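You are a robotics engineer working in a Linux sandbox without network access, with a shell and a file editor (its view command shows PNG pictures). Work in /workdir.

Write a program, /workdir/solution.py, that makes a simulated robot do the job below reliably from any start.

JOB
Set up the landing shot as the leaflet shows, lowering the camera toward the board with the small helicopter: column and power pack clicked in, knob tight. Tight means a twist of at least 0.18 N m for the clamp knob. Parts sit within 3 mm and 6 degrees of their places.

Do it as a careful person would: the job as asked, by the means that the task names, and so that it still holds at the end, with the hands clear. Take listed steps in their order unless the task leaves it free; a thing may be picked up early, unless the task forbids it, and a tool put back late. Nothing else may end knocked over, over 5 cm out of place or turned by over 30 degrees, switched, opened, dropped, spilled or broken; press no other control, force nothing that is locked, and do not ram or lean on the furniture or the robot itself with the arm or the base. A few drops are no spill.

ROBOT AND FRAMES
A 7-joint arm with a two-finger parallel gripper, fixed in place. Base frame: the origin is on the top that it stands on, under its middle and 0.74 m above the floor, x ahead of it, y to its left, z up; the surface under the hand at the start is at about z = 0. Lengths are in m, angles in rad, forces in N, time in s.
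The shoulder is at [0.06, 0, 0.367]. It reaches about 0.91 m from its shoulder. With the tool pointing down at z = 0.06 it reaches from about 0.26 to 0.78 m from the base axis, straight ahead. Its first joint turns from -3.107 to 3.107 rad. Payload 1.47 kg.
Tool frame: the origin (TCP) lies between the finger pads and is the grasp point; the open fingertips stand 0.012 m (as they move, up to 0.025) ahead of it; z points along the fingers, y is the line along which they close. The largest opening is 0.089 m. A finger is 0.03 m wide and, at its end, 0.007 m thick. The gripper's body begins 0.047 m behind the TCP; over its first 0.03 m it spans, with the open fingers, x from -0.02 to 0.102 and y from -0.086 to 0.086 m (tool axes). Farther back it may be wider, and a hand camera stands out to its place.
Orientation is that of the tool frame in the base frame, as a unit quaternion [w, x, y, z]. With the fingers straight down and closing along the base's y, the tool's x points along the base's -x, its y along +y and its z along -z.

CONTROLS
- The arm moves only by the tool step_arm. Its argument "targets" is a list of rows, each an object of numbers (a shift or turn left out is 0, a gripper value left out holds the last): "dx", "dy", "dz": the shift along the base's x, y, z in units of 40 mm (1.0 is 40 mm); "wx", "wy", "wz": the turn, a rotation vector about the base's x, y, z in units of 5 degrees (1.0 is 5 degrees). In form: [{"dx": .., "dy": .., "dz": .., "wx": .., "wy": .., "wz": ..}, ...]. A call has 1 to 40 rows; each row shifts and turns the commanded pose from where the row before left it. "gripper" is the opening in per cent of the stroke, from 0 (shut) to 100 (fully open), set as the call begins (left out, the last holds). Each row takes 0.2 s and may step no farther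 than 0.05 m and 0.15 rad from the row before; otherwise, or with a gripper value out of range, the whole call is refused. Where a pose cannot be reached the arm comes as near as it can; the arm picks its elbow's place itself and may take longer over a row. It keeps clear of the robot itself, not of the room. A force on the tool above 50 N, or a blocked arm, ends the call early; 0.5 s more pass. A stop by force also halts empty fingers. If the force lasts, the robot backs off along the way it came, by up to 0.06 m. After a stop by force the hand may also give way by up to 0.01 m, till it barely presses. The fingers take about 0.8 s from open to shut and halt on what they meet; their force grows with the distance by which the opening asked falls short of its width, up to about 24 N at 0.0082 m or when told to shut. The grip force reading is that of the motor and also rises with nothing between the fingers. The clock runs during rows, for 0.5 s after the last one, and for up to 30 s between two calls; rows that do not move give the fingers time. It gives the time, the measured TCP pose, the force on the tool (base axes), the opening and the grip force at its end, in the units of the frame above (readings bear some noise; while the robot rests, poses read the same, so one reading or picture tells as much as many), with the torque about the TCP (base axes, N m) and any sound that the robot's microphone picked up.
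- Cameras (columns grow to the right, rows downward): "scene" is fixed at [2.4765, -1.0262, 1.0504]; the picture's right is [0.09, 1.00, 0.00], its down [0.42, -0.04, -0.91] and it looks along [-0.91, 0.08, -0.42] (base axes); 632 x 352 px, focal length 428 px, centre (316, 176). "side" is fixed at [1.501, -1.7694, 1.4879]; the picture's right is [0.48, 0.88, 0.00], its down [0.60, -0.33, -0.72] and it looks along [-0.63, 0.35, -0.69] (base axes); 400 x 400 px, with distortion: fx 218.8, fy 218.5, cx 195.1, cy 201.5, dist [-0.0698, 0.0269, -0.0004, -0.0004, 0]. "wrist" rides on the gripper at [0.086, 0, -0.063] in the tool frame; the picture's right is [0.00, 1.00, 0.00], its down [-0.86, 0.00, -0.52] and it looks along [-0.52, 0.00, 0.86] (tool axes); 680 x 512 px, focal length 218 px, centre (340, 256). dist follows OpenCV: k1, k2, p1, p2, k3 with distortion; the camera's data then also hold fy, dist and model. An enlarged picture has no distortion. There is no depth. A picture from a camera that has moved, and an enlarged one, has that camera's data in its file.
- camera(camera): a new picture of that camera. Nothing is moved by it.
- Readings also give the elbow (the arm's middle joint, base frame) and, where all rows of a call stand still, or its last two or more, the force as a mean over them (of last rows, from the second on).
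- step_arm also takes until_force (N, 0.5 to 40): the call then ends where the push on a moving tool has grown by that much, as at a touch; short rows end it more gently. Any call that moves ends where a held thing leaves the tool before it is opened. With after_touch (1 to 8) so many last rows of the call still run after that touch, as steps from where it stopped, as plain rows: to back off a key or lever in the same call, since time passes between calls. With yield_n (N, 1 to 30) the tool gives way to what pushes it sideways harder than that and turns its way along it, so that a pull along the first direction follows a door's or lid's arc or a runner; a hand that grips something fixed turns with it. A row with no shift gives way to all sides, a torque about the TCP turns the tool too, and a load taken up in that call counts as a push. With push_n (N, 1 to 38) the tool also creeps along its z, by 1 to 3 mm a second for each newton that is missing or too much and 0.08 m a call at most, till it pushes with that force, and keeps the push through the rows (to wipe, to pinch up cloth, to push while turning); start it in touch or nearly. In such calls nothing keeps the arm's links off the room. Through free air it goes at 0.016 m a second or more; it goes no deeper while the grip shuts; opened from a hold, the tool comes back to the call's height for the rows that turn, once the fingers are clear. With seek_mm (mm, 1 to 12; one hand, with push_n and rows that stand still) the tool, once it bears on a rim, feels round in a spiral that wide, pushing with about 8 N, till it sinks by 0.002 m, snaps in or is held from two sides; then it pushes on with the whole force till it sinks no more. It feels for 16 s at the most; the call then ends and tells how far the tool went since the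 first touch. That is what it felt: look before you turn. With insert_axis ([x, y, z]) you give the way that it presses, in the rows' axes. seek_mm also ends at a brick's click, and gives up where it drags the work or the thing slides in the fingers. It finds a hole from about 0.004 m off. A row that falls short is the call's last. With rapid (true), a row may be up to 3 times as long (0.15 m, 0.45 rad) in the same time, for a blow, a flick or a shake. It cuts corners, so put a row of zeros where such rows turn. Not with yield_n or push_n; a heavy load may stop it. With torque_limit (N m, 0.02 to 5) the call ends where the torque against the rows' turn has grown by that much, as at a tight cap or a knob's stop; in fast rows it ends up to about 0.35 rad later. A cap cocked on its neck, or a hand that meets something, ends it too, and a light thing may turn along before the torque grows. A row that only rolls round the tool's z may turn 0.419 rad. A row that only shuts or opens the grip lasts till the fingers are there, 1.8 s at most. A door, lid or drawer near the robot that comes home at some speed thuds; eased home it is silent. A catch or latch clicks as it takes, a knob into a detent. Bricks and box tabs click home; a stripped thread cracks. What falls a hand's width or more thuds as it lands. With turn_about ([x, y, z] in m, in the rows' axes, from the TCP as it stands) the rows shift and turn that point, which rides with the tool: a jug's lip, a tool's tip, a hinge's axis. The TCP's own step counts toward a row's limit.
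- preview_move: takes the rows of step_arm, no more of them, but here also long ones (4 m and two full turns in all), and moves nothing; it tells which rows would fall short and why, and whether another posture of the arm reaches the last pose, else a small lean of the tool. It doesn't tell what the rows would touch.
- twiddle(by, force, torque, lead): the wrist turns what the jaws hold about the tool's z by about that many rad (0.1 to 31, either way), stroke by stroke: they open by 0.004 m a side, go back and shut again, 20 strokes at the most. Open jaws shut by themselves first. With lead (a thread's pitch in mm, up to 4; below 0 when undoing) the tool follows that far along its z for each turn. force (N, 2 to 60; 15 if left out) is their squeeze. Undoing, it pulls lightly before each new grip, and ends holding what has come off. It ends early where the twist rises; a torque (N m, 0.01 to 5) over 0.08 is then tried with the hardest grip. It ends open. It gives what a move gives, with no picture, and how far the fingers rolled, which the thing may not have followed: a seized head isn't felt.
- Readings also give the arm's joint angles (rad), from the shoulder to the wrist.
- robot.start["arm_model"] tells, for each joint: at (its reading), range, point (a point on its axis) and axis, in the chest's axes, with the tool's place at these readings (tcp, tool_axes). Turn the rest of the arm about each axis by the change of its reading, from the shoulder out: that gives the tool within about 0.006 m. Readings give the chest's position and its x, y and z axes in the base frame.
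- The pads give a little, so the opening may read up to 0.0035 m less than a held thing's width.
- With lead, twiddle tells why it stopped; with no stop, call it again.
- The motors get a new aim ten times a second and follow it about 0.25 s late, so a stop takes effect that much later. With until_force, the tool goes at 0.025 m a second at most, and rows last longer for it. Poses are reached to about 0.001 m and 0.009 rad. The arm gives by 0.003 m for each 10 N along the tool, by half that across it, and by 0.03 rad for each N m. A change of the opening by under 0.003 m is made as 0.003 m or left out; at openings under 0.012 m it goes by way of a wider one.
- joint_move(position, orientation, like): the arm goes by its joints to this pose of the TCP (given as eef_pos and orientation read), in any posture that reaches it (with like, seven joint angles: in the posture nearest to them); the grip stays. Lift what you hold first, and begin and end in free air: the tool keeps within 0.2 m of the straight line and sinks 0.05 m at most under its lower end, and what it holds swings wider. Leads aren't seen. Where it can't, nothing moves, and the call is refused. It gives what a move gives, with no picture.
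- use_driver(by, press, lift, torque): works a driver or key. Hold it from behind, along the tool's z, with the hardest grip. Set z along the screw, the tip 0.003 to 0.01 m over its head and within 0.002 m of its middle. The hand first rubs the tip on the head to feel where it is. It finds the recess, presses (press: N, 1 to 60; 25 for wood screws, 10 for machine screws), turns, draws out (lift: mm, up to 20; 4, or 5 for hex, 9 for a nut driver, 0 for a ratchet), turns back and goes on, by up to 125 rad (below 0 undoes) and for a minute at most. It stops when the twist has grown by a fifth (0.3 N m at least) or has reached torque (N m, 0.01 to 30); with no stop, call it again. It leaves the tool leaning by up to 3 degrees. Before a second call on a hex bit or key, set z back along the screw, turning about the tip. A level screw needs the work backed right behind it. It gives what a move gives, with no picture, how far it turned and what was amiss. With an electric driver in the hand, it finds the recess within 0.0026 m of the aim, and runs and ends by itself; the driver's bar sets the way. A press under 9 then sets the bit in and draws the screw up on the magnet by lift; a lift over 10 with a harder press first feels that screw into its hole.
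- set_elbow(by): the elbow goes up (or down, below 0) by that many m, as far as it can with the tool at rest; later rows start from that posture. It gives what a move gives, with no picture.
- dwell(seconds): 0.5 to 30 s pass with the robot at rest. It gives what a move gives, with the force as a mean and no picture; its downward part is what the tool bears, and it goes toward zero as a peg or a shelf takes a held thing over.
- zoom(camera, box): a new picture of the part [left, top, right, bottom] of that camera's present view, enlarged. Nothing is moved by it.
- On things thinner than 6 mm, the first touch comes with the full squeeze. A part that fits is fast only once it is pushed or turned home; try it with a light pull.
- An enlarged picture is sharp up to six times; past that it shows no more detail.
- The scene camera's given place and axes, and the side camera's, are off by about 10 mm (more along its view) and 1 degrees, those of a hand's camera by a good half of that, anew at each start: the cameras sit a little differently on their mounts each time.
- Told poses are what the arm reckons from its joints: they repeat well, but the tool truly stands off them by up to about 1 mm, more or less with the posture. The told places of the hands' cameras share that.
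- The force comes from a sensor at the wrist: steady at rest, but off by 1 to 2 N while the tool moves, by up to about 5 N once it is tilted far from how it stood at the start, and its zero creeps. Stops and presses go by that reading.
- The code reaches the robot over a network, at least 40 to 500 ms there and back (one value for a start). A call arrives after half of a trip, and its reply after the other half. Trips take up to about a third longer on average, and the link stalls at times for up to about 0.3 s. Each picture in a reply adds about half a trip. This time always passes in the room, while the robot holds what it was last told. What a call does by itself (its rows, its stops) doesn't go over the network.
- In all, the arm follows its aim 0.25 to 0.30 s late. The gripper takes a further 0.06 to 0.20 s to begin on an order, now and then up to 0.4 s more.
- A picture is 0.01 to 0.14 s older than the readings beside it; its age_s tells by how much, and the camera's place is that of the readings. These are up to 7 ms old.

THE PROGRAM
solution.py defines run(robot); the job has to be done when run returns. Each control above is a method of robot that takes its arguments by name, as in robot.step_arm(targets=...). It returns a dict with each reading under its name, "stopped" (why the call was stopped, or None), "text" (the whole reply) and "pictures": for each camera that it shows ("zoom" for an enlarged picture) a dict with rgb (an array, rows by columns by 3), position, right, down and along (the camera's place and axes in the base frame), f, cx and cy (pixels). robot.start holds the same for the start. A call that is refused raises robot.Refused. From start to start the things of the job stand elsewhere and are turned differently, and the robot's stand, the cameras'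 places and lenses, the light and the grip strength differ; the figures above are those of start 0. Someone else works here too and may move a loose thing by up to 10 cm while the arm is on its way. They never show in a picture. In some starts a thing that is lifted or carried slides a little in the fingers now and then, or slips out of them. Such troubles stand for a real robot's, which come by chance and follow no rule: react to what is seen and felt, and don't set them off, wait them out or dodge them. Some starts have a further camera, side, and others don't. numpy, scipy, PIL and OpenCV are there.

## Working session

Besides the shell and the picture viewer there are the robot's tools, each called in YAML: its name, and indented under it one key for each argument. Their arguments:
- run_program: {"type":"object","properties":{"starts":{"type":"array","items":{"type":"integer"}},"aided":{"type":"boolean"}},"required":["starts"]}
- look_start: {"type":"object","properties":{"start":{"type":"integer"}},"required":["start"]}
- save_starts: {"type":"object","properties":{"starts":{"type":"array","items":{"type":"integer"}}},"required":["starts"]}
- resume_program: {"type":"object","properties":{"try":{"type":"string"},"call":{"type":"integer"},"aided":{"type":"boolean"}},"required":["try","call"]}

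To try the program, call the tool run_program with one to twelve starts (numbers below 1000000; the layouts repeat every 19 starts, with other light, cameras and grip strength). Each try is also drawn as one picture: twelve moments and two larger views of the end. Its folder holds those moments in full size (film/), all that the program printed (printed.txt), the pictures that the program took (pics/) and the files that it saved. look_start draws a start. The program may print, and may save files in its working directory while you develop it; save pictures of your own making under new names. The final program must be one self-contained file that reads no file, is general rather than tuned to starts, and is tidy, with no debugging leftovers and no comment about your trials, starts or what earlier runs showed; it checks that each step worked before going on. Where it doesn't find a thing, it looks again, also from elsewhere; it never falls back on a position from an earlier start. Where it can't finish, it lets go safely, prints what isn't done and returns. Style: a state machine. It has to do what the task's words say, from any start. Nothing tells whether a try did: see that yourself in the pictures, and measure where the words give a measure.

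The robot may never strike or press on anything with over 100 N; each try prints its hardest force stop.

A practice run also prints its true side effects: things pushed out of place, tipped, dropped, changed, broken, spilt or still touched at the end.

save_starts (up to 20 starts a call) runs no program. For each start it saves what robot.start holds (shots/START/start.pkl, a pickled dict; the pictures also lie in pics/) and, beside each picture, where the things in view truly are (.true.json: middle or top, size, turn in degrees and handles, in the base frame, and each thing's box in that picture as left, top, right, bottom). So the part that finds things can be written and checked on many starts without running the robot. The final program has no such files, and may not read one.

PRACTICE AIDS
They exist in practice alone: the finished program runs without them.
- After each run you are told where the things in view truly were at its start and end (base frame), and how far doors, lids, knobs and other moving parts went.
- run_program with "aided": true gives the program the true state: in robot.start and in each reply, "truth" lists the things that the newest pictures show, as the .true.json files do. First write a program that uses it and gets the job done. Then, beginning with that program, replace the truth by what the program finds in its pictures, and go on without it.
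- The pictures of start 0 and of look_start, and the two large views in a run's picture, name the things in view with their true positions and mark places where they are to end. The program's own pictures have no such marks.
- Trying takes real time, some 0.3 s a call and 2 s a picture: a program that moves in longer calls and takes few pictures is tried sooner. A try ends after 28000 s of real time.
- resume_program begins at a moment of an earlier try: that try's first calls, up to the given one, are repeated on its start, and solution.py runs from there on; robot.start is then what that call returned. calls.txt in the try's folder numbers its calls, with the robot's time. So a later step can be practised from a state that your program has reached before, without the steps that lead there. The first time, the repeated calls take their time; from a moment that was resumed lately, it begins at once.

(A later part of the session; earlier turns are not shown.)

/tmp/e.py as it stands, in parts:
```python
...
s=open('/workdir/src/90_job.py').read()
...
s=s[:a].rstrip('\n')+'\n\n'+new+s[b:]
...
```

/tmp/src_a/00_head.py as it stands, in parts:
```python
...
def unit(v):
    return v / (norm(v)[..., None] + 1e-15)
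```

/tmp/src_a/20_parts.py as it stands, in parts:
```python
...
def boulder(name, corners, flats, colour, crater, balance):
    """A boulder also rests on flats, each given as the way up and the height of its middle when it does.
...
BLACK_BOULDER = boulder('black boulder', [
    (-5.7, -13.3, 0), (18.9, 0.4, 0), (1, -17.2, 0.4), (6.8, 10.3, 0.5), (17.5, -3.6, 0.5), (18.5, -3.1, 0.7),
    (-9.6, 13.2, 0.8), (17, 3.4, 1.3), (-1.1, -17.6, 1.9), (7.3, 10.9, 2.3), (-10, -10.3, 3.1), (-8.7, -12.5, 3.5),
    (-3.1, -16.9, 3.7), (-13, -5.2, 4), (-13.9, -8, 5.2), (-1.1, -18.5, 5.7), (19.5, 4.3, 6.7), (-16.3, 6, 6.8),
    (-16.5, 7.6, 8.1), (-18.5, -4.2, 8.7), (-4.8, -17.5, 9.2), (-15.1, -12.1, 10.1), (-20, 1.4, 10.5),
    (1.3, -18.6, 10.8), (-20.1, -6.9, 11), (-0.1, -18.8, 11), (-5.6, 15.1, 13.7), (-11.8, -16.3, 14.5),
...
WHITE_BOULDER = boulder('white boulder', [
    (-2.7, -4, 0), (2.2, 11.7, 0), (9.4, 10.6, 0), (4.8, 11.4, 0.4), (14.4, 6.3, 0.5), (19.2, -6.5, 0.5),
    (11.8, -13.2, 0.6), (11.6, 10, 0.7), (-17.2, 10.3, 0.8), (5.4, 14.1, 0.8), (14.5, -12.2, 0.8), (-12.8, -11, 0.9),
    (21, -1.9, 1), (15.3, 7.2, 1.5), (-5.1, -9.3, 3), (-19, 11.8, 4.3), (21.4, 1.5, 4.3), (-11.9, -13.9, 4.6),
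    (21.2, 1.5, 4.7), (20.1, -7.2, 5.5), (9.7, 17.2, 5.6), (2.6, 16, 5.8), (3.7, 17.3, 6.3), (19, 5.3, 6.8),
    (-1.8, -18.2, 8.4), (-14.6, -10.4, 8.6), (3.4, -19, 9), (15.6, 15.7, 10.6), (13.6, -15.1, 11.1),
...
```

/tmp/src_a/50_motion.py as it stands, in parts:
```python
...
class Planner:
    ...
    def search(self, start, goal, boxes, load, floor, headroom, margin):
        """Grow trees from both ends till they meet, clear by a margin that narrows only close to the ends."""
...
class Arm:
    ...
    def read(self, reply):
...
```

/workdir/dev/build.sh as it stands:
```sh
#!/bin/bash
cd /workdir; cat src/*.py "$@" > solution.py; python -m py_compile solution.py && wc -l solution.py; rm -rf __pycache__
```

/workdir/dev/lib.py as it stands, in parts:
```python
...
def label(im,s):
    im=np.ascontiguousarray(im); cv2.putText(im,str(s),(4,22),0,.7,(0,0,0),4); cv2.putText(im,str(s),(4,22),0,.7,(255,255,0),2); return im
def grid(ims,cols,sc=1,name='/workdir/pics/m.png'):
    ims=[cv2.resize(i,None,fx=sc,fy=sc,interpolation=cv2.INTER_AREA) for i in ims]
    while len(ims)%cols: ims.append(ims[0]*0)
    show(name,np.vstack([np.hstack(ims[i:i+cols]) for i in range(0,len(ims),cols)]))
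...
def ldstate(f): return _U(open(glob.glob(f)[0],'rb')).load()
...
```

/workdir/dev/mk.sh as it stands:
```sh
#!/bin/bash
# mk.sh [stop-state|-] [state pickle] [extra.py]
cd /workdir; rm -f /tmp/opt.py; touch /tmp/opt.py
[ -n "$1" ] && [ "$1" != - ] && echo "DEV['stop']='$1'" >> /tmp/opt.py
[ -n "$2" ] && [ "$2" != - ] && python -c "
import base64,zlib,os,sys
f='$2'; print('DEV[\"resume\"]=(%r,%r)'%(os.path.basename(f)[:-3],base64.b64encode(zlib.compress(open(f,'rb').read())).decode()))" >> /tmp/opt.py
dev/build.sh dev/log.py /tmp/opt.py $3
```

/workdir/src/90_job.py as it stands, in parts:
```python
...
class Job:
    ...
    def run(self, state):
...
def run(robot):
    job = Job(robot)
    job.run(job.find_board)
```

```bash
cd /workdir && cat dev/final.py | head -50; ls runs/064_start226 runs/064_start226/pics | head -30; grep -n -i -E "left the tool|thud" runs/064_start22[567]/calls.txt runs/064_start232/calls.txt | cut -c1-250; head -5 runs/064_start226/calls.txt | cut -c1-300
```

```text
import glob,pickle,sys,re,numpy as np
rows=[]
for d in sorted(sum([glob.glob('/workdir/runs/%s*_start*'%a) for a in sys.argv[1:]],[])):
    fs=sorted(glob.glob(d+'/v*inspect*.pkl'))
    if not fs: continue
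    T={t['name']:t for t in pickle.load(open(fs[-1],'rb'))['truth']}
    if len(T)<9: continue
    c=np.array(T['column']['centre'][:2]); yaw=np.radians(45*round(T['camera bracket']['yaw']/45)); R=np.array([[np.cos(yaw),-np.sin(yaw)],[np.sin(yaw),np.cos(yaw)]])
    off={n:1000*R.T@(np.array(T[n]['centre'][:2])-c)-w for n,w in(('black boulder',(-87,-120)),('white boulder',(87,-65)),('small helicopter',(0,-105)),('ring lamp',(0,-105)),('descent camera',(0,-105)),('power pack',(0,-105)))}
    ya={n:(T[n]['yaw']-np.degrees(yaw)+90)%180-90 for n in('black boulder','white boulder','small helicopter','camera bracket','descent camera','power pack')}
    rows.append([np.linalg.norm(v) for v in off.values()]+[abs(v) for v in ya.values()])
    if max(rows[-1][:6])>2.1 or max(rows[-1][6:])>2.5: print(d[-12:],[v.round(1).tolist() for v in off.values()],list(ya.values()))
a=np.array(rows); print(len(a)); print('mean',a.mean(0).round(1)); print('max ',a.max(0).round(1))
runs/064_start226:
calls.txt
film
film.png
pics
printed.txt
solution.py

runs/064_start226/pics:
000_scene.json
000_scene.png
000_side.json
000_side.png
000_wrist.json
000_wrist.png
001_wrist.json
001_wrist.png
004_zoom.json
004_zoom.png
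007_zoom.json
007_zoom.png
009_zoom.json
009_zoom.png
012_zoom.json
012_zoom.png
016_zoom.json
016_zoom.png
019_wrist.json
019_wrist.png
023_wrist.json
1 10.5 s camera
2 13.7 s joint_move
3 14.1 s zoom
4 18.6 s joint_move
5 18.9 s zoom
```

View /workdir/runs/064_start226/film.png

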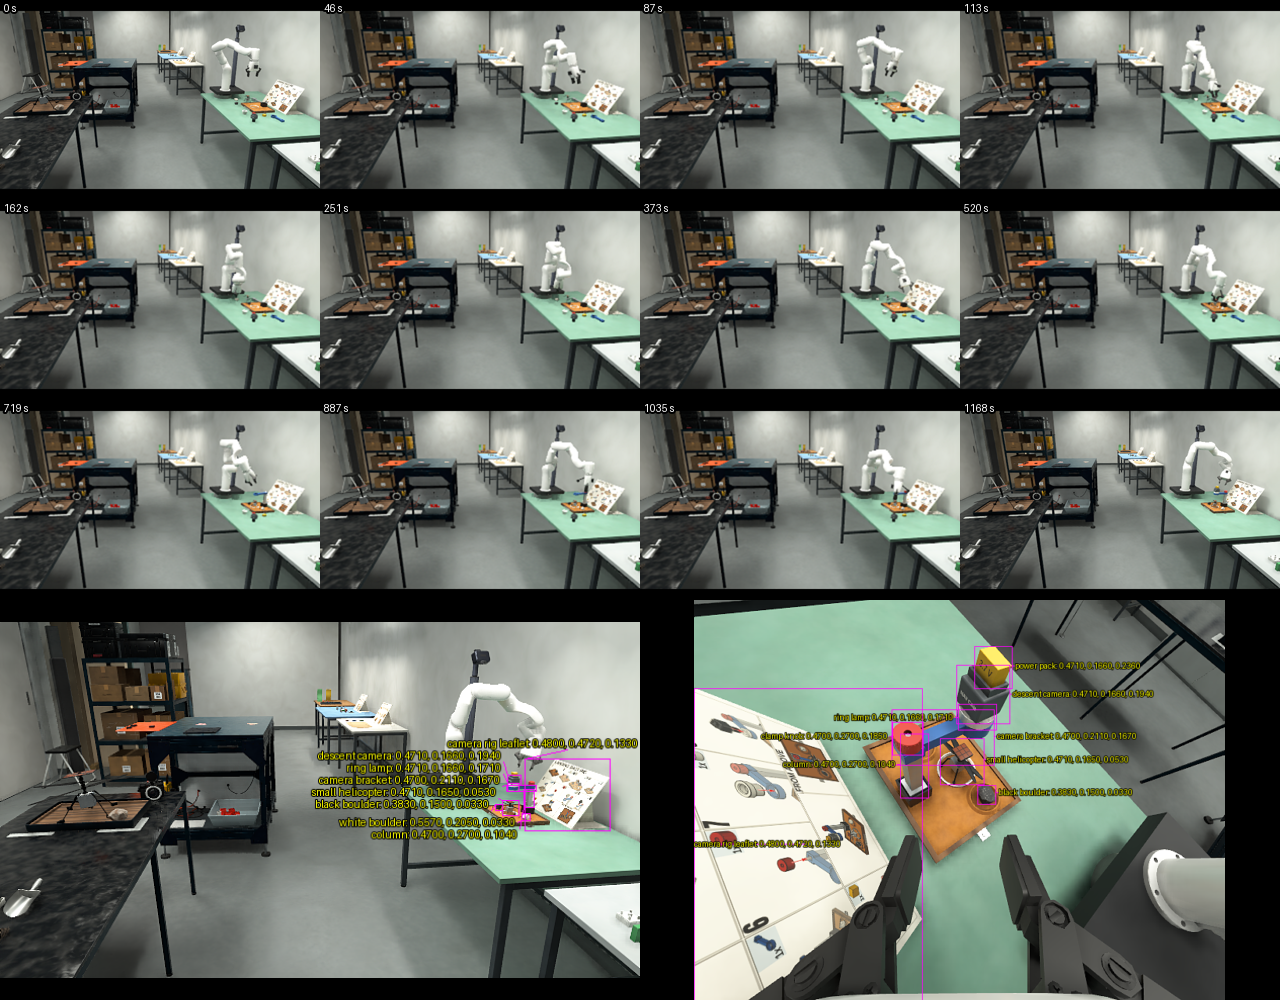

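```bash
cd /workdir && python - <<'E'
exec(open('dev/lib.py').read())
fs=sorted(glob.glob('runs/064_start226/pics/*zoom.png')); print(len(fs))
ims=[label(cv2.resize(cv2.imread(f)[...,::-1],(340,256)),os.path.basename(f)[:3]) for f in fs[5:95]]
grid(ims,10,.55)
E
awk '{print $1,$2,$4,$5,$6,$7,$8}' runs/064_start226/calls.txt | sed -n 40,75p | tr '\n' ';'
```

```text
151
40 95.0 camera    ;41 95.7 zoom    ;42 97.5 step_arm    ;43 97.8 zoom    ;44 98.7 preview_move    ;45 99.8 step_arm    ;46 103.2 step_arm    ;47 105.5 step_arm    ;48 108.0 step_arm    ;49 108.4 zoom    ;50 110.9 joint_move    ;51 112.7 joint_move    ;52 115.4 joint_move    ;53 115.8 zoom    ;54 119.2 step_arm    ;55 119.7 zoom    ;56 121.3 step_arm    ;57 124.3 step_arm    ;58 126.0 step_arm    ;59 128.3 step_arm    ;60 130.4 joint_move    ;61 130.8 zoom    ;62 135.9 joint_move    ;63 136.2 zoom    ;64 142.3 step_arm    ;65 144.2 joint_move    ;66 146.2 joint_move    ;67 148.3 joint_move    ;68 150.4 joint_move    ;69 150.7 camera    ;70 151.2 zoom    ;71 153.1 step_arm    ;72 153.4 zoom    ;73 154.3 preview_move    ;74 155.4 step_arm    ;75 158.5 step_arm    ;
```

View /workdir/pics/m.png

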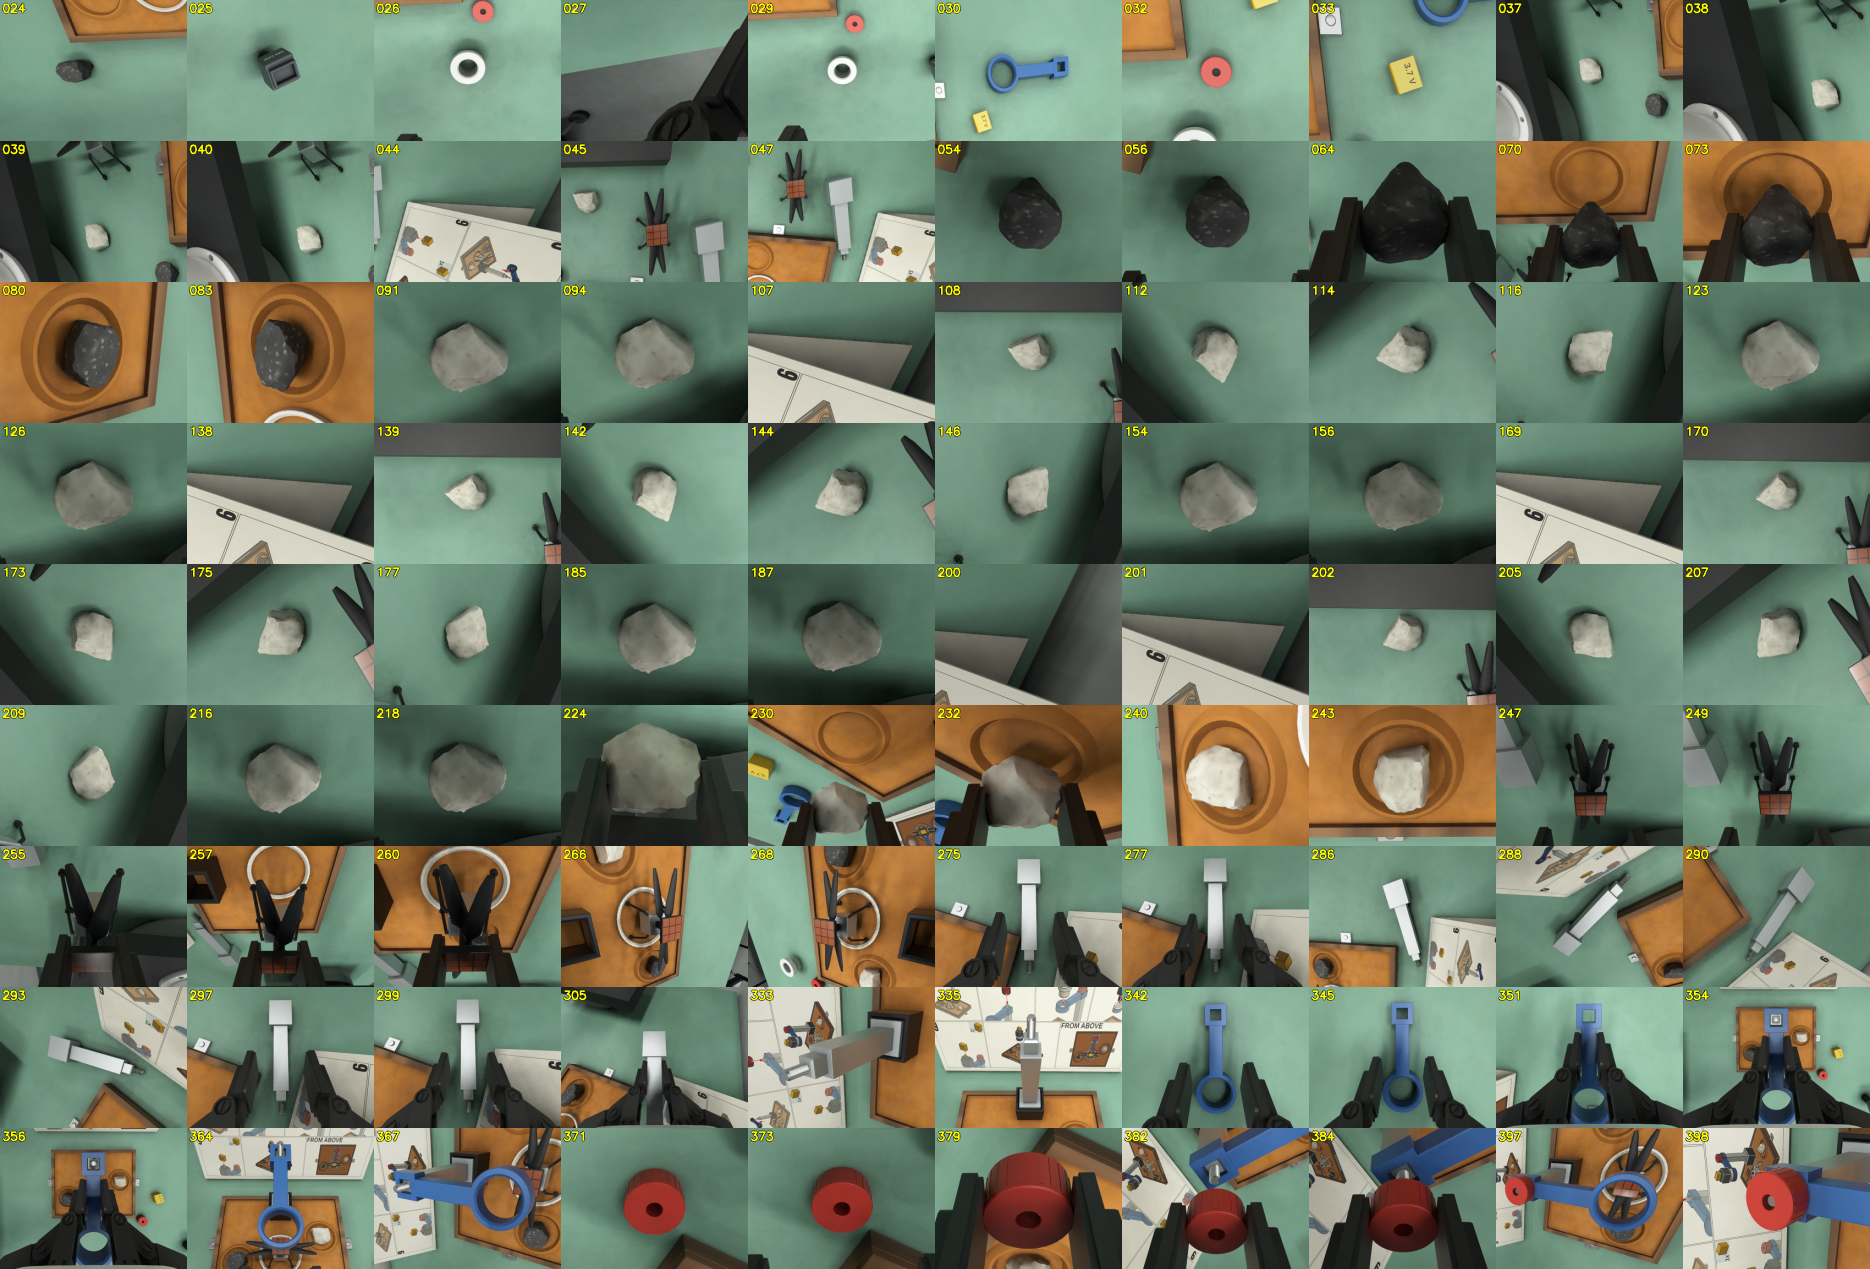

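```bash
cd /workdir && python - <<'E'
exec(open('dev/lib.py').read())
def ims(run,a,b):
    fs=sorted(glob.glob('runs/%s/pics/*zoom.png'%run))
    return [label(cv2.resize(cv2.imread(f)[...,::-1],(340,256)),run[-3:]+':'+os.path.basename(f)[:3]) for f in fs[a:b]]
grid(ims('064_start227',-90,-27),9,.55)
E
```

```text
(no output)
```

View /workdir/pics/m.png

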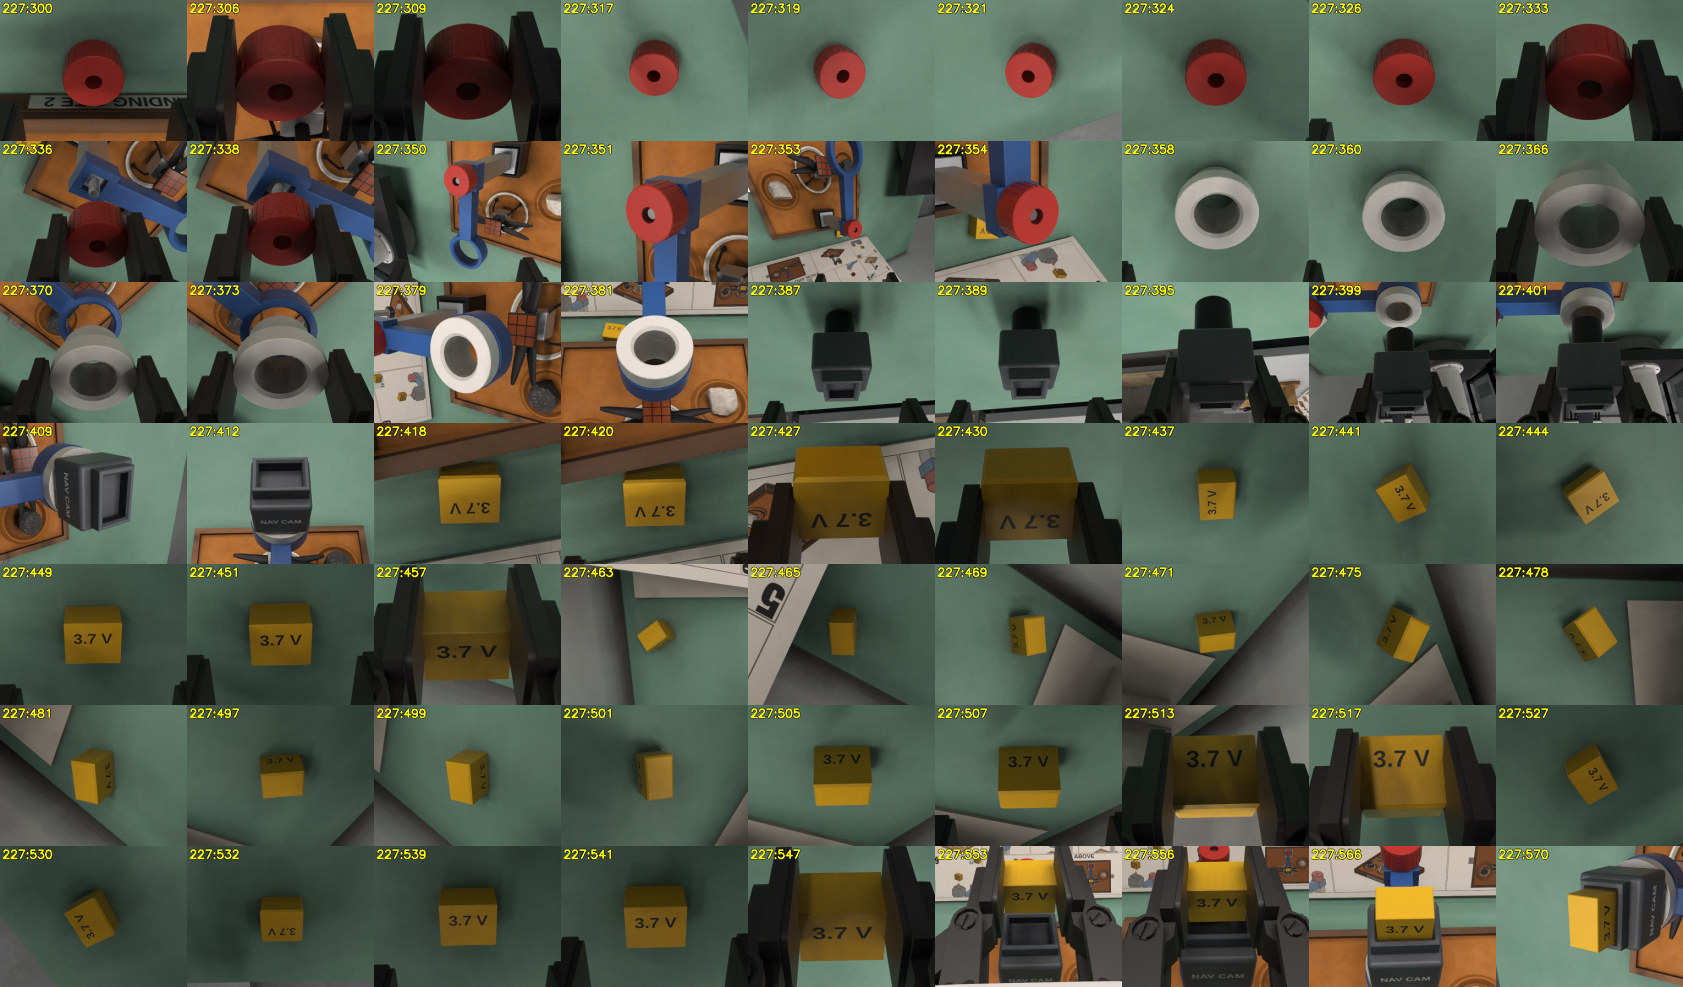

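```bash
cd /workdir && cat dev/log.py | head -130; dev/mk.sh seat_column -
```

```text
# ---- dev logging
import pickle, time, functools, io, sys, traceback
np.set_printoptions(precision=1,suppress=True,linewidth=200)
DEV=dict(resume=None,stop=None,calls=0,t=0,truth={},n=0,state='')
NAMES={'black boulder':BLACK_BOULDER,'white boulder':WHITE_BOULDER,'small helicopter':HELICOPTER,'column':COLUMN,'camera bracket':BRACKET,'clamp knob':KNOB,'ring lamp':LAMP,'descent camera':CAMERA,'power pack':PACK}
_trace=open('trace.txt','w')
def log(*a): print(*a,file=_trace,flush=True)
def mm(v): return np.round(1000*np.asarray(v),1)
def dg(v): return np.round(np.degrees(v),1)
_call=Arm.call
def _c(self,control,**k):
    DEV['calls']+=1
    try: r=_call(self,control,**k)
    except Trouble as e: DEV['calls']-=1; log('   REFUSED',e,str(k)[:400],'from',self.q.tolist()); raise
    if control=='joint_move': log('   #%d'%DEV['calls'],'swing',mm(r['eef_pos']),np.round(r['joint angles'],2).tolist(),'off',round(np.abs(np.array(r['joint angles'])-k['like']).max(),2))
    tr=r.get('truth')
    if tr:
        for t in (tr['things'] if isinstance(tr,dict) else tr):
            if t['name'] in NAMES: DEV['truth'][NAMES[t['name']]]=t
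    if 'time_s' in r: DEV['t']=r['time_s']
    if 'eef_pos' in r and control not in('joint_move',) or r.get('stopped'):
        rows=k.get('targets',[]); tot=[40*sum(x.get(a,0) for x in rows) for a in('dx','dy','dz')]
        opt={a:(round(b,3) if isinstance(b,float) else b) for a,b in k.items() if a not in('targets','position','orientation','like')}
        known=('time_s','eef_pos','orientation','contact_force','ft_torque','width','finger_force','joint angles','elbow','chest','joints allow','mean force','truth','stops so far')
        extra=' | '.join(l for l in r['text'].split('\n') if not l.startswith(known))[:400].replace('the force on the tool changed by as much as was asked; the commanded pose now lies on the row\'s line, as far along as the tool got','touch')
        log('   #%d'%DEV['calls'],control,len(rows),np.array(tot),opt or '','->',mm(r['eef_pos']),'F',np.array(r.get('mean force',r['contact_force'])),'T',mm(r['ft_torque']),'w',mm(r['width']),extra)
    return r
Arm.call=_c
def draw(view,bodies,others=()):
    im=view.rgb.copy()
    for shape,T in bodies:
        idx=view.visible_edges(shape,T,[b for b in list(bodies)+list(others) if b[0] is not shape])
        for u,v in view.project(apply(T,shape.points[idx])): cv2.circle(im,(int(u*16),int(v*16)),16,(255,0,255),-1,cv2.LINE_AA,4)
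    return im
_look=Arm.look
def _l(self,*a,**k):
    v=_look(self,*a,**k); DEV['n']+=1; DEV['view']=v; DEV['drawn']=[]
    v.name='v%03d_%s'%(DEV['n'],DEV['state'])
    pickle.dump(dict(png=cv2.imencode('.jpg',v.rgb,[1,97])[1],f=v.f,cx=v.c[0]+.5,cy=v.c[1]+.5,tool=v.tool,mount=self.mount,width=self.width,tone=v.tone,truth=list(DEV['truth'].values())),open(v.name+'.pkl','wb'))
    return v
Arm.look=_l
def overlay(shape,T):
    v=DEV['view']; DEV['drawn'].append((shape,T)); cv2.imwrite(v.name+'.jpg',draw(v,DEV['drawn'])[...,::-1])
_fit=fit
def fit(*a,**k):
    r=_fit(*a,**k); DEV['fit']=r; DEV.setdefault('sup',[]).append(round(r[1],2)); return r
_locate=locate
def locate(part,*a,**k):
    T,r=_locate(part,*a,**k); t=DEV['truth'].get(part)
    log('  locate',DEV['view'].name,part.name,round(r,2),'' if T is None or not t else 'err %s %s'%(mm(apply(T,part.shape.middle)-t['centre']),dg(yaw_of(flat(0,0,-np.radians(t['yaw']))@T)) if t['tilt']<5 else 'tilt %d/%d'%(dg(np.arccos(np.clip(T[2,2],-1,1))),t['tilt'])))
    if r>POSSIBLE: overlay(part.shape,T)
    return T,r
_mh=Spotter.measure_held
def _m(self,view,*a,**k):
    p=self.pilot; old=p.arm.pose@p.in_hand; DEV['sup']=[]
    try: r=_mh(self,view,*a,**k)
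    finally:
        new=p.arm.pose@p.in_hand; t=DEV['truth'].get(p.held)
        log('  held',view.name,'sup',DEV['sup'][:1],max(DEV['sup'],default=0),len(DEV['sup']),'change',mm(new[:3,3]-old[:3,3]),dg(rotation_between(old,new)),'' if not t else 'err %s %s'%(mm(apply(new,p.held.shape.middle)-t['centre']),dg(yaw_of(flat(0,0,-np.radians(t['yaw']))@new)) if t['tilt']<5 else ''))
        overlay(p.held.shape,new)
    return r
Spotter.measure_held=_m
_ms=Spotter.measure_seat
def _s(self,part,view,*a,**k):
    old=self.scene.home(part)
    try: r=_ms(self,part,view,*a,**k)
    finally: overlay(BOARD_CLOSE if part.bearer is None else part.bearer.shape,DEV['fit'][0])
    log('  seat',view.name,'sup',DEV['sup'][-1],'' if r is None else 'change %s %s'%(mm(r[:3,3]-old[:3,3]),dg(rotation_between(old,r))[2]))
    return r
Spotter.measure_seat=_s
_mp=Spotter.measure_placed
def _p(self,parts,*a,**k):
    DEV['sup']=[]; r=_mp(self,parts,*a,**k); sc=self.scene
    for p,s in zip(parts,DEV['sup'][-len(parts):]):
        t=DEV['truth'].get(p); T=sc.parts.get(p)
        if T is None or p.bearer not in (None,*sc.parts): log('  placed',p.name,s,'LOST'); continue
        h=sc.home(p)
        log('  placed',p.name,s,'off',mm(T[:3,3]-h[:3,3]),dg(rotation_between(h,T)),'' if not t else 'err %s %s tilt %s'%(mm(apply(T,p.shape.middle)-t['centre']),dg(yaw_of(flat(0,0,-np.radians(t['yaw']))@T)),t['tilt']))
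    if T is not None: overlay(p.shape,T)
    return r
Spotter.measure_placed=_p
_lo=Pilot.lower
def _lw(self,*a,**k):
    r=_lo(self,*a,**k); log('  left',mm(r)); return r
Pilot.lower=_lw
class _P(pickle.Pickler):
    def persistent_id(s,o): return o.name if isinstance(o,Part) else None
class _U(pickle.Unpickler):
    def persistent_load(s,n): return next(p for p in PARTS if p.name==n)
def _state(job):
    return dict(job={k:v for k,v in vars(job).items() if k not in('robot','scene','pilot','arm','spotter','grasps')},scene=vars(job.scene),
        pilot={k:v for k,v in vars(job.pilot).items() if k not in('arm','planner','scene')},arm=dict(mount=job.arm.mount,tone=job.arm.tone,focal=job.arm.focal,clicks=job.arm.clicks,q=job.arm.q,aim=job.arm.aim,pose=job.arm.pose,width=job.arm.width))
class Halt(BaseException): pass
def _wrap(f):
    @functools.wraps(f)
    def g(job):
        part=job.part.name.replace(' ','-') if job.part else ''
        DEV['state']=f.__name__+'_'+part
        _P(open('s%03d_%s.pk'%(DEV['calls'],DEV['state']),'wb')).dump(_state(job))
        log('==',DEV['state'],'t',DEV['t'],'call',DEV['calls'],'cpu',round(time.process_time()))
        if DEV['stop'] and DEV['state'].startswith(DEV['stop']): raise Halt
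        try: return f(job)
        except Trouble as e: log('  TROUBLE',e); raise
        except Exception: log('  TROUBLE BUG',traceback.format_exc()); print('BUG'); raise
    return g
for _n in 'find_board calibrate find_leaflet survey choose plan make_room drag approach pick carry set_down align seat true_up tighten press release check inspect recover unload give_up'.split():
    if hasattr(Job,_n): setattr(Job,_n,_wrap(getattr(Job,_n)))
def run(robot):
    job=Job(robot); state=job.find_board
    if DEV['resume']:
        name,data=DEV['resume']; import base64,zlib
        s=_U(io.BytesIO(zlib.decompress(base64.b64decode(data)))).load()
        vars(job).update(s['job']); vars(job.scene).update(s['scene']); vars(job.pilot).update(s['pilot']); vars(job.arm).update({k:v for k,v in s['arm'].items() if k not in('q','pose','width','aim') or k=='aim' and norm(v[:3,3]-job.arm.pose[:3,3])<.002})
        DEV['calls']=int(name[1:].split('_')[0]); state=getattr(job,'_'.join(name.split('_')[1:-1]))
    try: job.run(state)
    except Halt: print('halted')
    except Exception: log(traceback.format_exc()); raise
    print('end t',DEV['t'],'calls',DEV['calls'],'cpu',round(time.process_time()),'troubles',job.troubles)
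2285 solution.py
```

run_program:
  starts: [226]
  aided: true

```text
start 226: the program ran to its end; ended at 301 s after 158 calls; force stops 0; side effects: ls column is still touched; picture: runs/065_start226/film.png
truly, at the start (base frame, m): black boulder middle [0.313, 0.035, 0.015], turned 18.0 degrees; white boulder middle [0.179, 0.098, 0.015], turned 96.0 degrees; small helicopter middle [0.227, 0.214, 0.035], turned 9.0 degrees; camera bracket middle [0.777, 0.225, 0.009], turned -83.0 degrees; ring lamp middle [0.608, -0.017, 0.017], turned 24.0 degrees; descent camera middle [0.802, -0.028, 0.038], turned 21.0 degrees; column middle [0.291, 0.312, 0.015], turned 16.0 degrees; clamp knob middle [0.638, 0.065, 0.009], turned 179.0 degrees; power pack middle [0.691, 0.144, 0.01], turned 106.0 degrees; camera rig leaflet middle [0.48, 0.471, 0.133], turned 0.0 degrees
truly, at the end (base frame, m): black boulder middle [0.384, 0.15, 0.033], turned 0.0 degrees; white boulder middle [0.559, 0.205, 0.033], turned 3.0 degrees; small helicopter middle [0.47, 0.165, 0.053], turned 0.0 degrees; camera bracket middle [0.777, 0.225, 0.009], turned -83.0 degrees; ring lamp middle [0.608, -0.017, 0.017], turned 24.0 degrees; descent camera middle [0.802, -0.028, 0.038], turned 21.0 degrees; column middle [0.47, 0.27, 0.152], turned 180.0 degrees; clamp knob middle [0.638, 0.065, 0.009], turned 179.0 degrees; power pack middle [0.691, 0.144, 0.01], turned 106.0 degrees; camera rig leaflet middle [0.48, 0.471, 0.133], turned 0.0 degrees
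pick: the arm was stopped: stopped in row 5: the held thing left the tool; the commanded pose is now the measured one
halted
end t 300.8 calls 158 cpu 63 troubles 1
```

```bash
cd /workdir && awk '/== plan_white/,/== plan_heli/' runs/065_start226/trace.txt | cut -c1-190 | grep -v swing | head -70; ls runs/065_start226/s*white*
```

```text
== plan_white-boulder t 112.4 call 60 cpu 31
== approach_white-boulder t 112.4 call 60 cpu 34
  locate v035_approach_white-boulder white boulder 1.1 err [ 0.3 -1.3  0.4] -0.3
== pick_white-boulder t 122.4 call 65 cpu 35
   #66 step_arm 2 [ -2.1  -0.5 -22.6]  -> [182.  100.4  87. ] F [ 0.4 -0.3 -0.3] T [ 40.  70. -10.] w 57.6 
  locate v036_pick_white-boulder white boulder 1.09 err [ 1.  -1.1  0.6] -0.3
   #69 step_arm 1 [0.8 0.2 0.1]  -> [183.  100.5  87. ] F [ 0.2 -0.3 -0.3] T [ 50.  50. -30.] w 57.6 
   #70 step_arm 11 [-12.8  -6.1 -53.1] {'until_force': 5} -> [169.7  94.4  34.8] F [ 0.1 -0.3 -0.1] T [ 60.  30. -20.] w 57.6 
   #71 step_arm 1 [0 0 0] {'gripper': 0.0} -> [169.9  94.5  35. ] F [ 0.3 -0.4  0.3] T [ 50.  50. -20.] w 36.5 
   #72 step_arm 8 [ 0.   0.  87.6]  -> [169.6  94.1 122.8] F [ 0.  -0.4 -1. ] T [ 60.  40. -30.] w 36.5 
== carry_white-boulder t 135.0 call 72 cpu 35
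  held v037_carry_white-boulder sup [0.72] 0.77 2 change [-0.1  0.1  0.8] [ 1.8  5.4 -2.7] err [ 1.1 -1.1  1. ] -4.0
== align_white-boulder t 149.8 call 78 cpu 38
  held v038_align_white-boulder sup [0.76] 0.76 2 change [-0.1  0.2  0.1] [ 0.  -0.1  0. ] err [-0.4 -2.1  0.6] 
  seat v038_align_white-boulder sup 0.77 change [-0.  -0.1 -0.2] -0.0
   #80 step_arm 7 [  0.2  -0.3 -54.2] {'until_force': 10} -> [557.2 216.4  65.9] F [ 0.4  0.2 -0.7] T [-20.  70.  10.] w 36.5 
  held v039_align_white-boulder sup [0.77] 0.81 2 change [ 0.   0.1 -0.1] [-0.   0.  -0.4] err [-0.3 -1.5  0.2] 
  seat v039_align_white-boulder sup 0.75 change [ 0.3  0.2 -0.1] -0.0
   #82 step_arm 1 [0.3 0.1 0.2] {'until_force': 10} -> [557.2 216.3  66.3] F [-0.1 -0.1 -1.3] T [30. 20.  0.] w 36.5 
== seat_white-boulder t 155.2 call 82 cpu 38
   #83 step_arm 11 [  0.    0.  -20.1] {'until_force': 3} -> [557.8 216.7  52.6] F [ 0.2 -0.1  0.2] T [ 0. 40. 10.] w 36.5 stopped in row 10: touch
  left 1.6
== release_white-boulder t 158.0 call 83 cpu 38
   #84 step_arm 1 [0 0 0] {'gripper': 51.802} -> [557.8 216.7  52.6] F [0.4 0.  0.1] T [-10.  50.  10.] w 46.0 
   #85 step_arm 7 [ 7.5 -8.3 53.9]  -> [565.5 208.  106.9] F [ 0.4  0.1 -0.2] T [-20.  60.   0.] w 46.0 
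   #86 step_arm 1 [0.  0.  6.1]  -> [564.6 207.7 112.7] F [ 0.5  0.  -0.2] T [-10.  70.  10.] w 46.0 
== check_white-boulder t 162.7 call 86 cpu 38
  seat v040_check_white-boulder sup 0.72 change [-0.9  0.3 -0.3] 0.0
  seat v041_check_white-boulder sup 0.81 change [ 0.   1.4 -0.6] 0.1
  placed white boulder 0.82 off [1.5 0.3 0.5] [-0.2  0.7  2.9] err [ 0.6 -1.6  0.9] -0.2 tilt 0
== choose_white-boulder t 172.8 call 92 cpu 39
== plan_helicopter t 172.8 call 92 cpu 39
runs/065_start226/s060_approach_white-boulder.pk
runs/065_start226/s060_plan_white-boulder.pk
runs/065_start226/s065_pick_white-boulder.pk
runs/065_start226/s072_carry_white-boulder.pk
runs/065_start226/s078_align_white-boulder.pk
runs/065_start226/s082_seat_white-boulder.pk
runs/065_start226/s083_release_white-boulder.pk
runs/065_start226/s086_check_white-boulder.pk
runs/065_start226/s092_choose_white-boulder.pk
```

```bash
cd /workdir && awk '/== plan_column/,0' runs/065_start226/trace.txt | cut -c1-210 | grep -v swing | head -50; grep -h -B3 "left the tool" runs/0[3-6]*/trace.txt | grep -E "left the tool|^==" | grep -v TROUBLE | cut -c1-150 | tail -5; for f in runs/0[2-6]*/trace.txt; do awk -v f=$f '/^== /{s=$2} /TROUBLE.*left the tool/{print substr(f,6,14), s}' $f; done | awk '{c[$2]++} END{for(k in c) print c[k],k}' | sort -rn
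```

```text
== plan_column t 262.3 call 137 cpu 60
== approach_column t 262.3 call 137 cpu 61
   #138 step_arm 1 [0 0 0] {'gripper': 49.55} -> [507.9 240.1 162.9] F [-0.  -0.6 -0.6] T [ 50.  50. -10.] w 43.5 
  locate v059_approach_column column 1.19 err [ 1.1  0.6 -0.2] tilt 94/94
== pick_column t 274.2 call 143 cpu 61
   #144 step_arm 3 [ -0.2  -1.8 -45.4]  -> [327.6 322.9  66.7] F [-0.4 -0.1 -0.3] T [-10.  30. -20.] w 43.5 
  locate v060_pick_column column 1.23 err [1.6 0.2 0.3] tilt 94/94
   #147 step_arm 1 [ 0.6 -0.5  0.2]  -> [328.3 321.5  66.5] F [-0.5 -0.1 -0.3] T [-10.  20. -30.] w 43.5 
   #148 step_arm 12 [-40.1 -11.2 -36. ] {'until_force': 5} -> [287.9 311.   30.3] F [-0.7  0.  -0.3] T [-20.   0. -10.] w 43.5 
   #149 step_arm 1 [0 0 0] {'gripper': 0.0} -> [288.3 311.   30.6] F [-0.4 -0.1  0. ] T [-70.  10. -20.] w 22.0 
   #150 step_arm 8 [ 0.   0.  86.9]  -> [288.2 311.1 118. ] F [-0.3  0.1 -3.4] T [-30.   0.   0.] w 22.0 
== carry_column t 287.8 call 150 cpu 62
  held v061_carry_column sup [0.88] 0.88 2 change [-0.1 -0.1 -0.2] [ 0.1 -0.3  0.1] err [1.4 0.4 0.9] 
== align_column t 295.9 call 154 cpu 62
  held v062_align_column sup [0.85] 0.86 2 change [ 0.  -0.1 -0.4] [-0.1  0.1  0. ] err [-0.6 -0.7  0.8] -90.2
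  seat v062_align_column sup 0.78 change [-1.6  0.2 -0.6] 0.0
   #156 step_arm 3 [ -1.8   0.1 -22.2] {'until_force': 10} -> [453.6 269.7 147.6] F [ 0.7  0.3 -3.2] T [-50.  70.  40.] w 22.0 
  held v063_align_column sup [0.85] 0.86 2 change [ 0.1 -0.  -0. ] [-0. -0.  0.] err [-1.5 -0.4  0.6] -90.1
  seat v063_align_column sup 0.76 change [-2.3  0.2 -0.6] 0.0
   #158 step_arm 1 [-0.6 -0.  -0.1] {'until_force': 10} -> [453.6 269.7 147.6] F [ 0.7  0.3 -3.5] T [-50.  50.  50.] w 22.0 
== seat_column t 300.8 call 158 cpu 63
   #85 joint_move 0 [0 0 0]  -> [543.   74.5 171.5] F [-0.4  4.4  0.4] T [-410.  -30. -140.] w 0.0 stopped: the held thing left the tool; the commande
   #280 step_arm 8 [ 0.   0.  86.5]  -> [685.8 -61.3  80.8] F [-0.6  0.3  0.1] T [-50. -60.  10.] w 0.0 stopped in row 5: the held thing left the tool
   #728 joint_move 0 [0 0 0]  -> [462.1 -26.2 151.4] F [-2.   5.7  0.5] T [-120.   60. -820.] w 0.0 heard: thud | stopped: the held thing left the too
   #315 joint_move 0 [0 0 0]  -> [429.5 -66.4 151.1] F [-1.8 -5.3  0.8] T [-150.    0. -290.] w 0.0 stopped: the held thing left the tool; the command
   #103 step_arm 8 [ 0.   0.  87.3]  -> [229.8 213.6 128.7] F [ 0.2 -0.3 -0.3] T [ 40.  60. -30.] w 0.0 stopped in row 5: the held thing left the tool
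11 pick_column
10 pick_white-boulder
10 pick_camera
5 pick_helicopter
5 carry_white-boulder
4 carry_power-pack
4 carry_column
3 carry_helicopter
3 carry_bracket
2 set_down_bracket
2 recover_helicopter
2 pick_power-pack
2 pick_bracket
1 recover_white-boulder
1 pick_lamp
```

```bash
cd /workdir && cat > dev/t34.py <<'E'
exec(open('/workdir/dev/lib.py').read())
import re
rows=[]
for d in sorted(glob.glob('runs/0[3-6]*/trace.txt')):
    L=open(d).read().split('\n'); run=d.split('/')[1]
    for i,l in enumerate(L):
        m=re.match(r'== pick_(white|black)-boulder t \S+ call (\d+)',l)
        if not m: continue
        j=i+1; w=None; out='held'; ch=None
        while j<len(L) and not re.match(r'== (seat|set_down|choose|survey)',L[j]):
            if "'gripper': 0.0" in L[j]: w=float(re.search(r' w (\S+)',L[j]).group(1))
            if 'TROUBLE' in L[j] and out=='held': out=L[j][10:70]
            if 'held v' in L[j] and ch is None: ch=re.findall(r'\[([^\]]*)\]',L[j])[2]
            j+=1
        if w is None: continue
        try: s=ldstate('runs/%s/s%03d_pick_%s-boulder.pk'%(run,int(m.group(2)),m.group(1)))
        except Exception as e: continue
        T=s['scene']['parts'][WHITE_BOULDER if m.group(1)=='white' else BLACK_BOULDER]
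        k=[x for x in L[i:j] if 'until_force' in x][0]; mv=np.array(re.search(r'step_arm \d+ \[([^\]]*)\]',k).group(1).split(),float)
        rows.append((m.group(1),round(1000*s['job']['width'],1),w,run,round(float(np.degrees(np.arccos(T[2,2])))),(T[:3,:3].T@unit(mv)).round(2),out,ch))
for c in('white','black'):
    by=collections.defaultdict(list)
    for r in rows:
        if r[0]==c: by[r[1]].append(r)
    for w,rs in sorted(by.items()): print(c,w,len(rs),'lost',sum(r[6]!='held' for r in rs))
for r in rows:
    if r[6]!='held': print(r)
E
python dev/t34.py
```

```text
white 29.2 1 lost 0
white 33.5 6 lost 0
white 33.6 3 lost 0
white 34.4 72 lost 2
white 34.6 8 lost 0
white 35.1 6 lost 0
white 35.4 1 lost 0
white 36.6 5 lost 0
white 37.8 1 lost 0
white 38.1 2 lost 0
white 38.8 6 lost 0
white 41.4 4 lost 0
white 41.7 1 lost 0
white 41.8 19 lost 1
white 42.9 1 lost 0
white 43.2 35 lost 10
white 43.3 4 lost 0
white 43.8 12 lost 0
white 44.1 19 lost 3
white 44.2 2 lost 0
black 31.7 2 lost 0
black 31.8 28 lost 0
black 32.5 16 lost 2
black 32.7 6 lost 0
black 32.9 4 lost 0
black 34.0 15 lost 0
black 34.2 19 lost 0
black 34.7 1 lost 0
black 35.1 1 lost 0
black 35.5 25 lost 0
black 36.0 6 lost 0
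black 36.7 2 lost 0
black 37.1 8 lost 0
black 37.6 2 lost 0
black 38.6 1 lost 0
black 39.2 2 lost 0
black 39.3 2 lost 0
black 39.8 2 lost 0
black 41.7 1 lost 0
black 42.2 5 lost 0
black 42.3 1 lost 0
black 42.6 5 lost 0
black 43.6 1 lost 0
black 43.7 3 lost 0
black 44.2 1 lost 0
('white', np.float64(44.1), 44.4, '030_start14', 0, array([ 0.25,  0.43, -0.87]), 'the arm was stopped: the held thing left the tool; the comma', ' 1.8 -1.4  0.3')
('white', np.float64(44.1), 44.6, '030_start17', 0, array([ 0.25,  0.43, -0.87]), 'the arm was stopped: the held thing left the tool; the comma', ' 2.1 -0.5  0.6')
('white', np.float64(44.1), 44.5, '032_start109', 0, array([ 0.25,  0.43, -0.86]), 'the arm was stopped: the held thing left the tool; the comma', ' 1.1 -0.   0.4')
('white', np.float64(43.2), 42.0, '035_start114', 1, array([ 0.,  0., -1.]), 'the arm was stopped: stopped in row 4: the held thing left t', None)
('white', np.float64(43.2), 42.0, '037_start130', 0, array([ 0.17,  0.2 , -0.97]), 'the arm was stopped: stopped in row 4: the held thing left t', None)
('white', np.float64(41.8), 41.9, '040_start142', 0, array([ 0.,  0., -1.]), 'the arm was stopped: stopped in row 3: the held thing left t', None)
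('white', np.float64(34.4), 36.4, '040_start143', 0, array([-0.09,  0.24, -0.97]), 'BUG Traceback (most recent call last):', None)
('white', np.float64(43.2), 42.9, '042_start155', 0, array([ 0.17,  0.2 , -0.97]), 'the arm was stopped: stopped in row 4: the held thing left t', None)
('black', np.float64(32.5), 0.0, '042_start156', 0, array([-0.17, -0.2 , -0.97]), 'DROP black boulder at [-144. -156.   93.]', '0.3 0.6 0.6')
('black', np.float64(32.5), 0.0, '042_start159', 0, array([-0.17, -0.2 , -0.97]), 'DROP black boulder at [-61. -99.  98.]', ' 0.1  1.  -0.2')
('white', np.float64(34.4), 36.4, '042_start160', 0, array([-0.09,  0.24, -0.97]), 'it found no way there; nothing moved', ' 1.8 -0.6  0.2')
('white', np.float64(43.2), 42.5, '048_start174', 0, array([ 0.17,  0.2 , -0.97]), 'the arm was stopped: stopped in row 4: the held thing left t', None)
('white', np.float64(43.2), 42.5, '048_start174', 0, array([ 0.17,  0.2 , -0.97]), 'the arm was stopped: stopped in row 3: the held thing left t', None)
('white', np.float64(43.2), 42.1, '048_start174', 0, array([ 0.17,  0.2 , -0.97]), 'the arm was stopped: stopped in row 3: the held thing left t', None)
('white', np.float64(43.2), 42.1, '048_start174', 0, array([ 0.16,  0.2 , -0.97]), 'the arm was stopped: stopped in row 4: the held thing left t', None)
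('white', np.float64(43.2), 41.2, '050_start187', 0, array([ 0.16,  0.2 , -0.97]), 'the arm was stopped: stopped in row 4: the held thing left t', None)
('white', np.float64(43.2), 40.9, '050_start187', 0, array([ 0.17,  0.2 , -0.97]), 'the arm was stopped: stopped in row 4: the held thing left t', None)
('white', np.float64(43.2), 42.4, '059_start3', 0, array([ 0.16,  0.2 , -0.97]), 'the arm was stopped: the held thing left the tool; the comma', '-6.8 -0.8  7.6')
```

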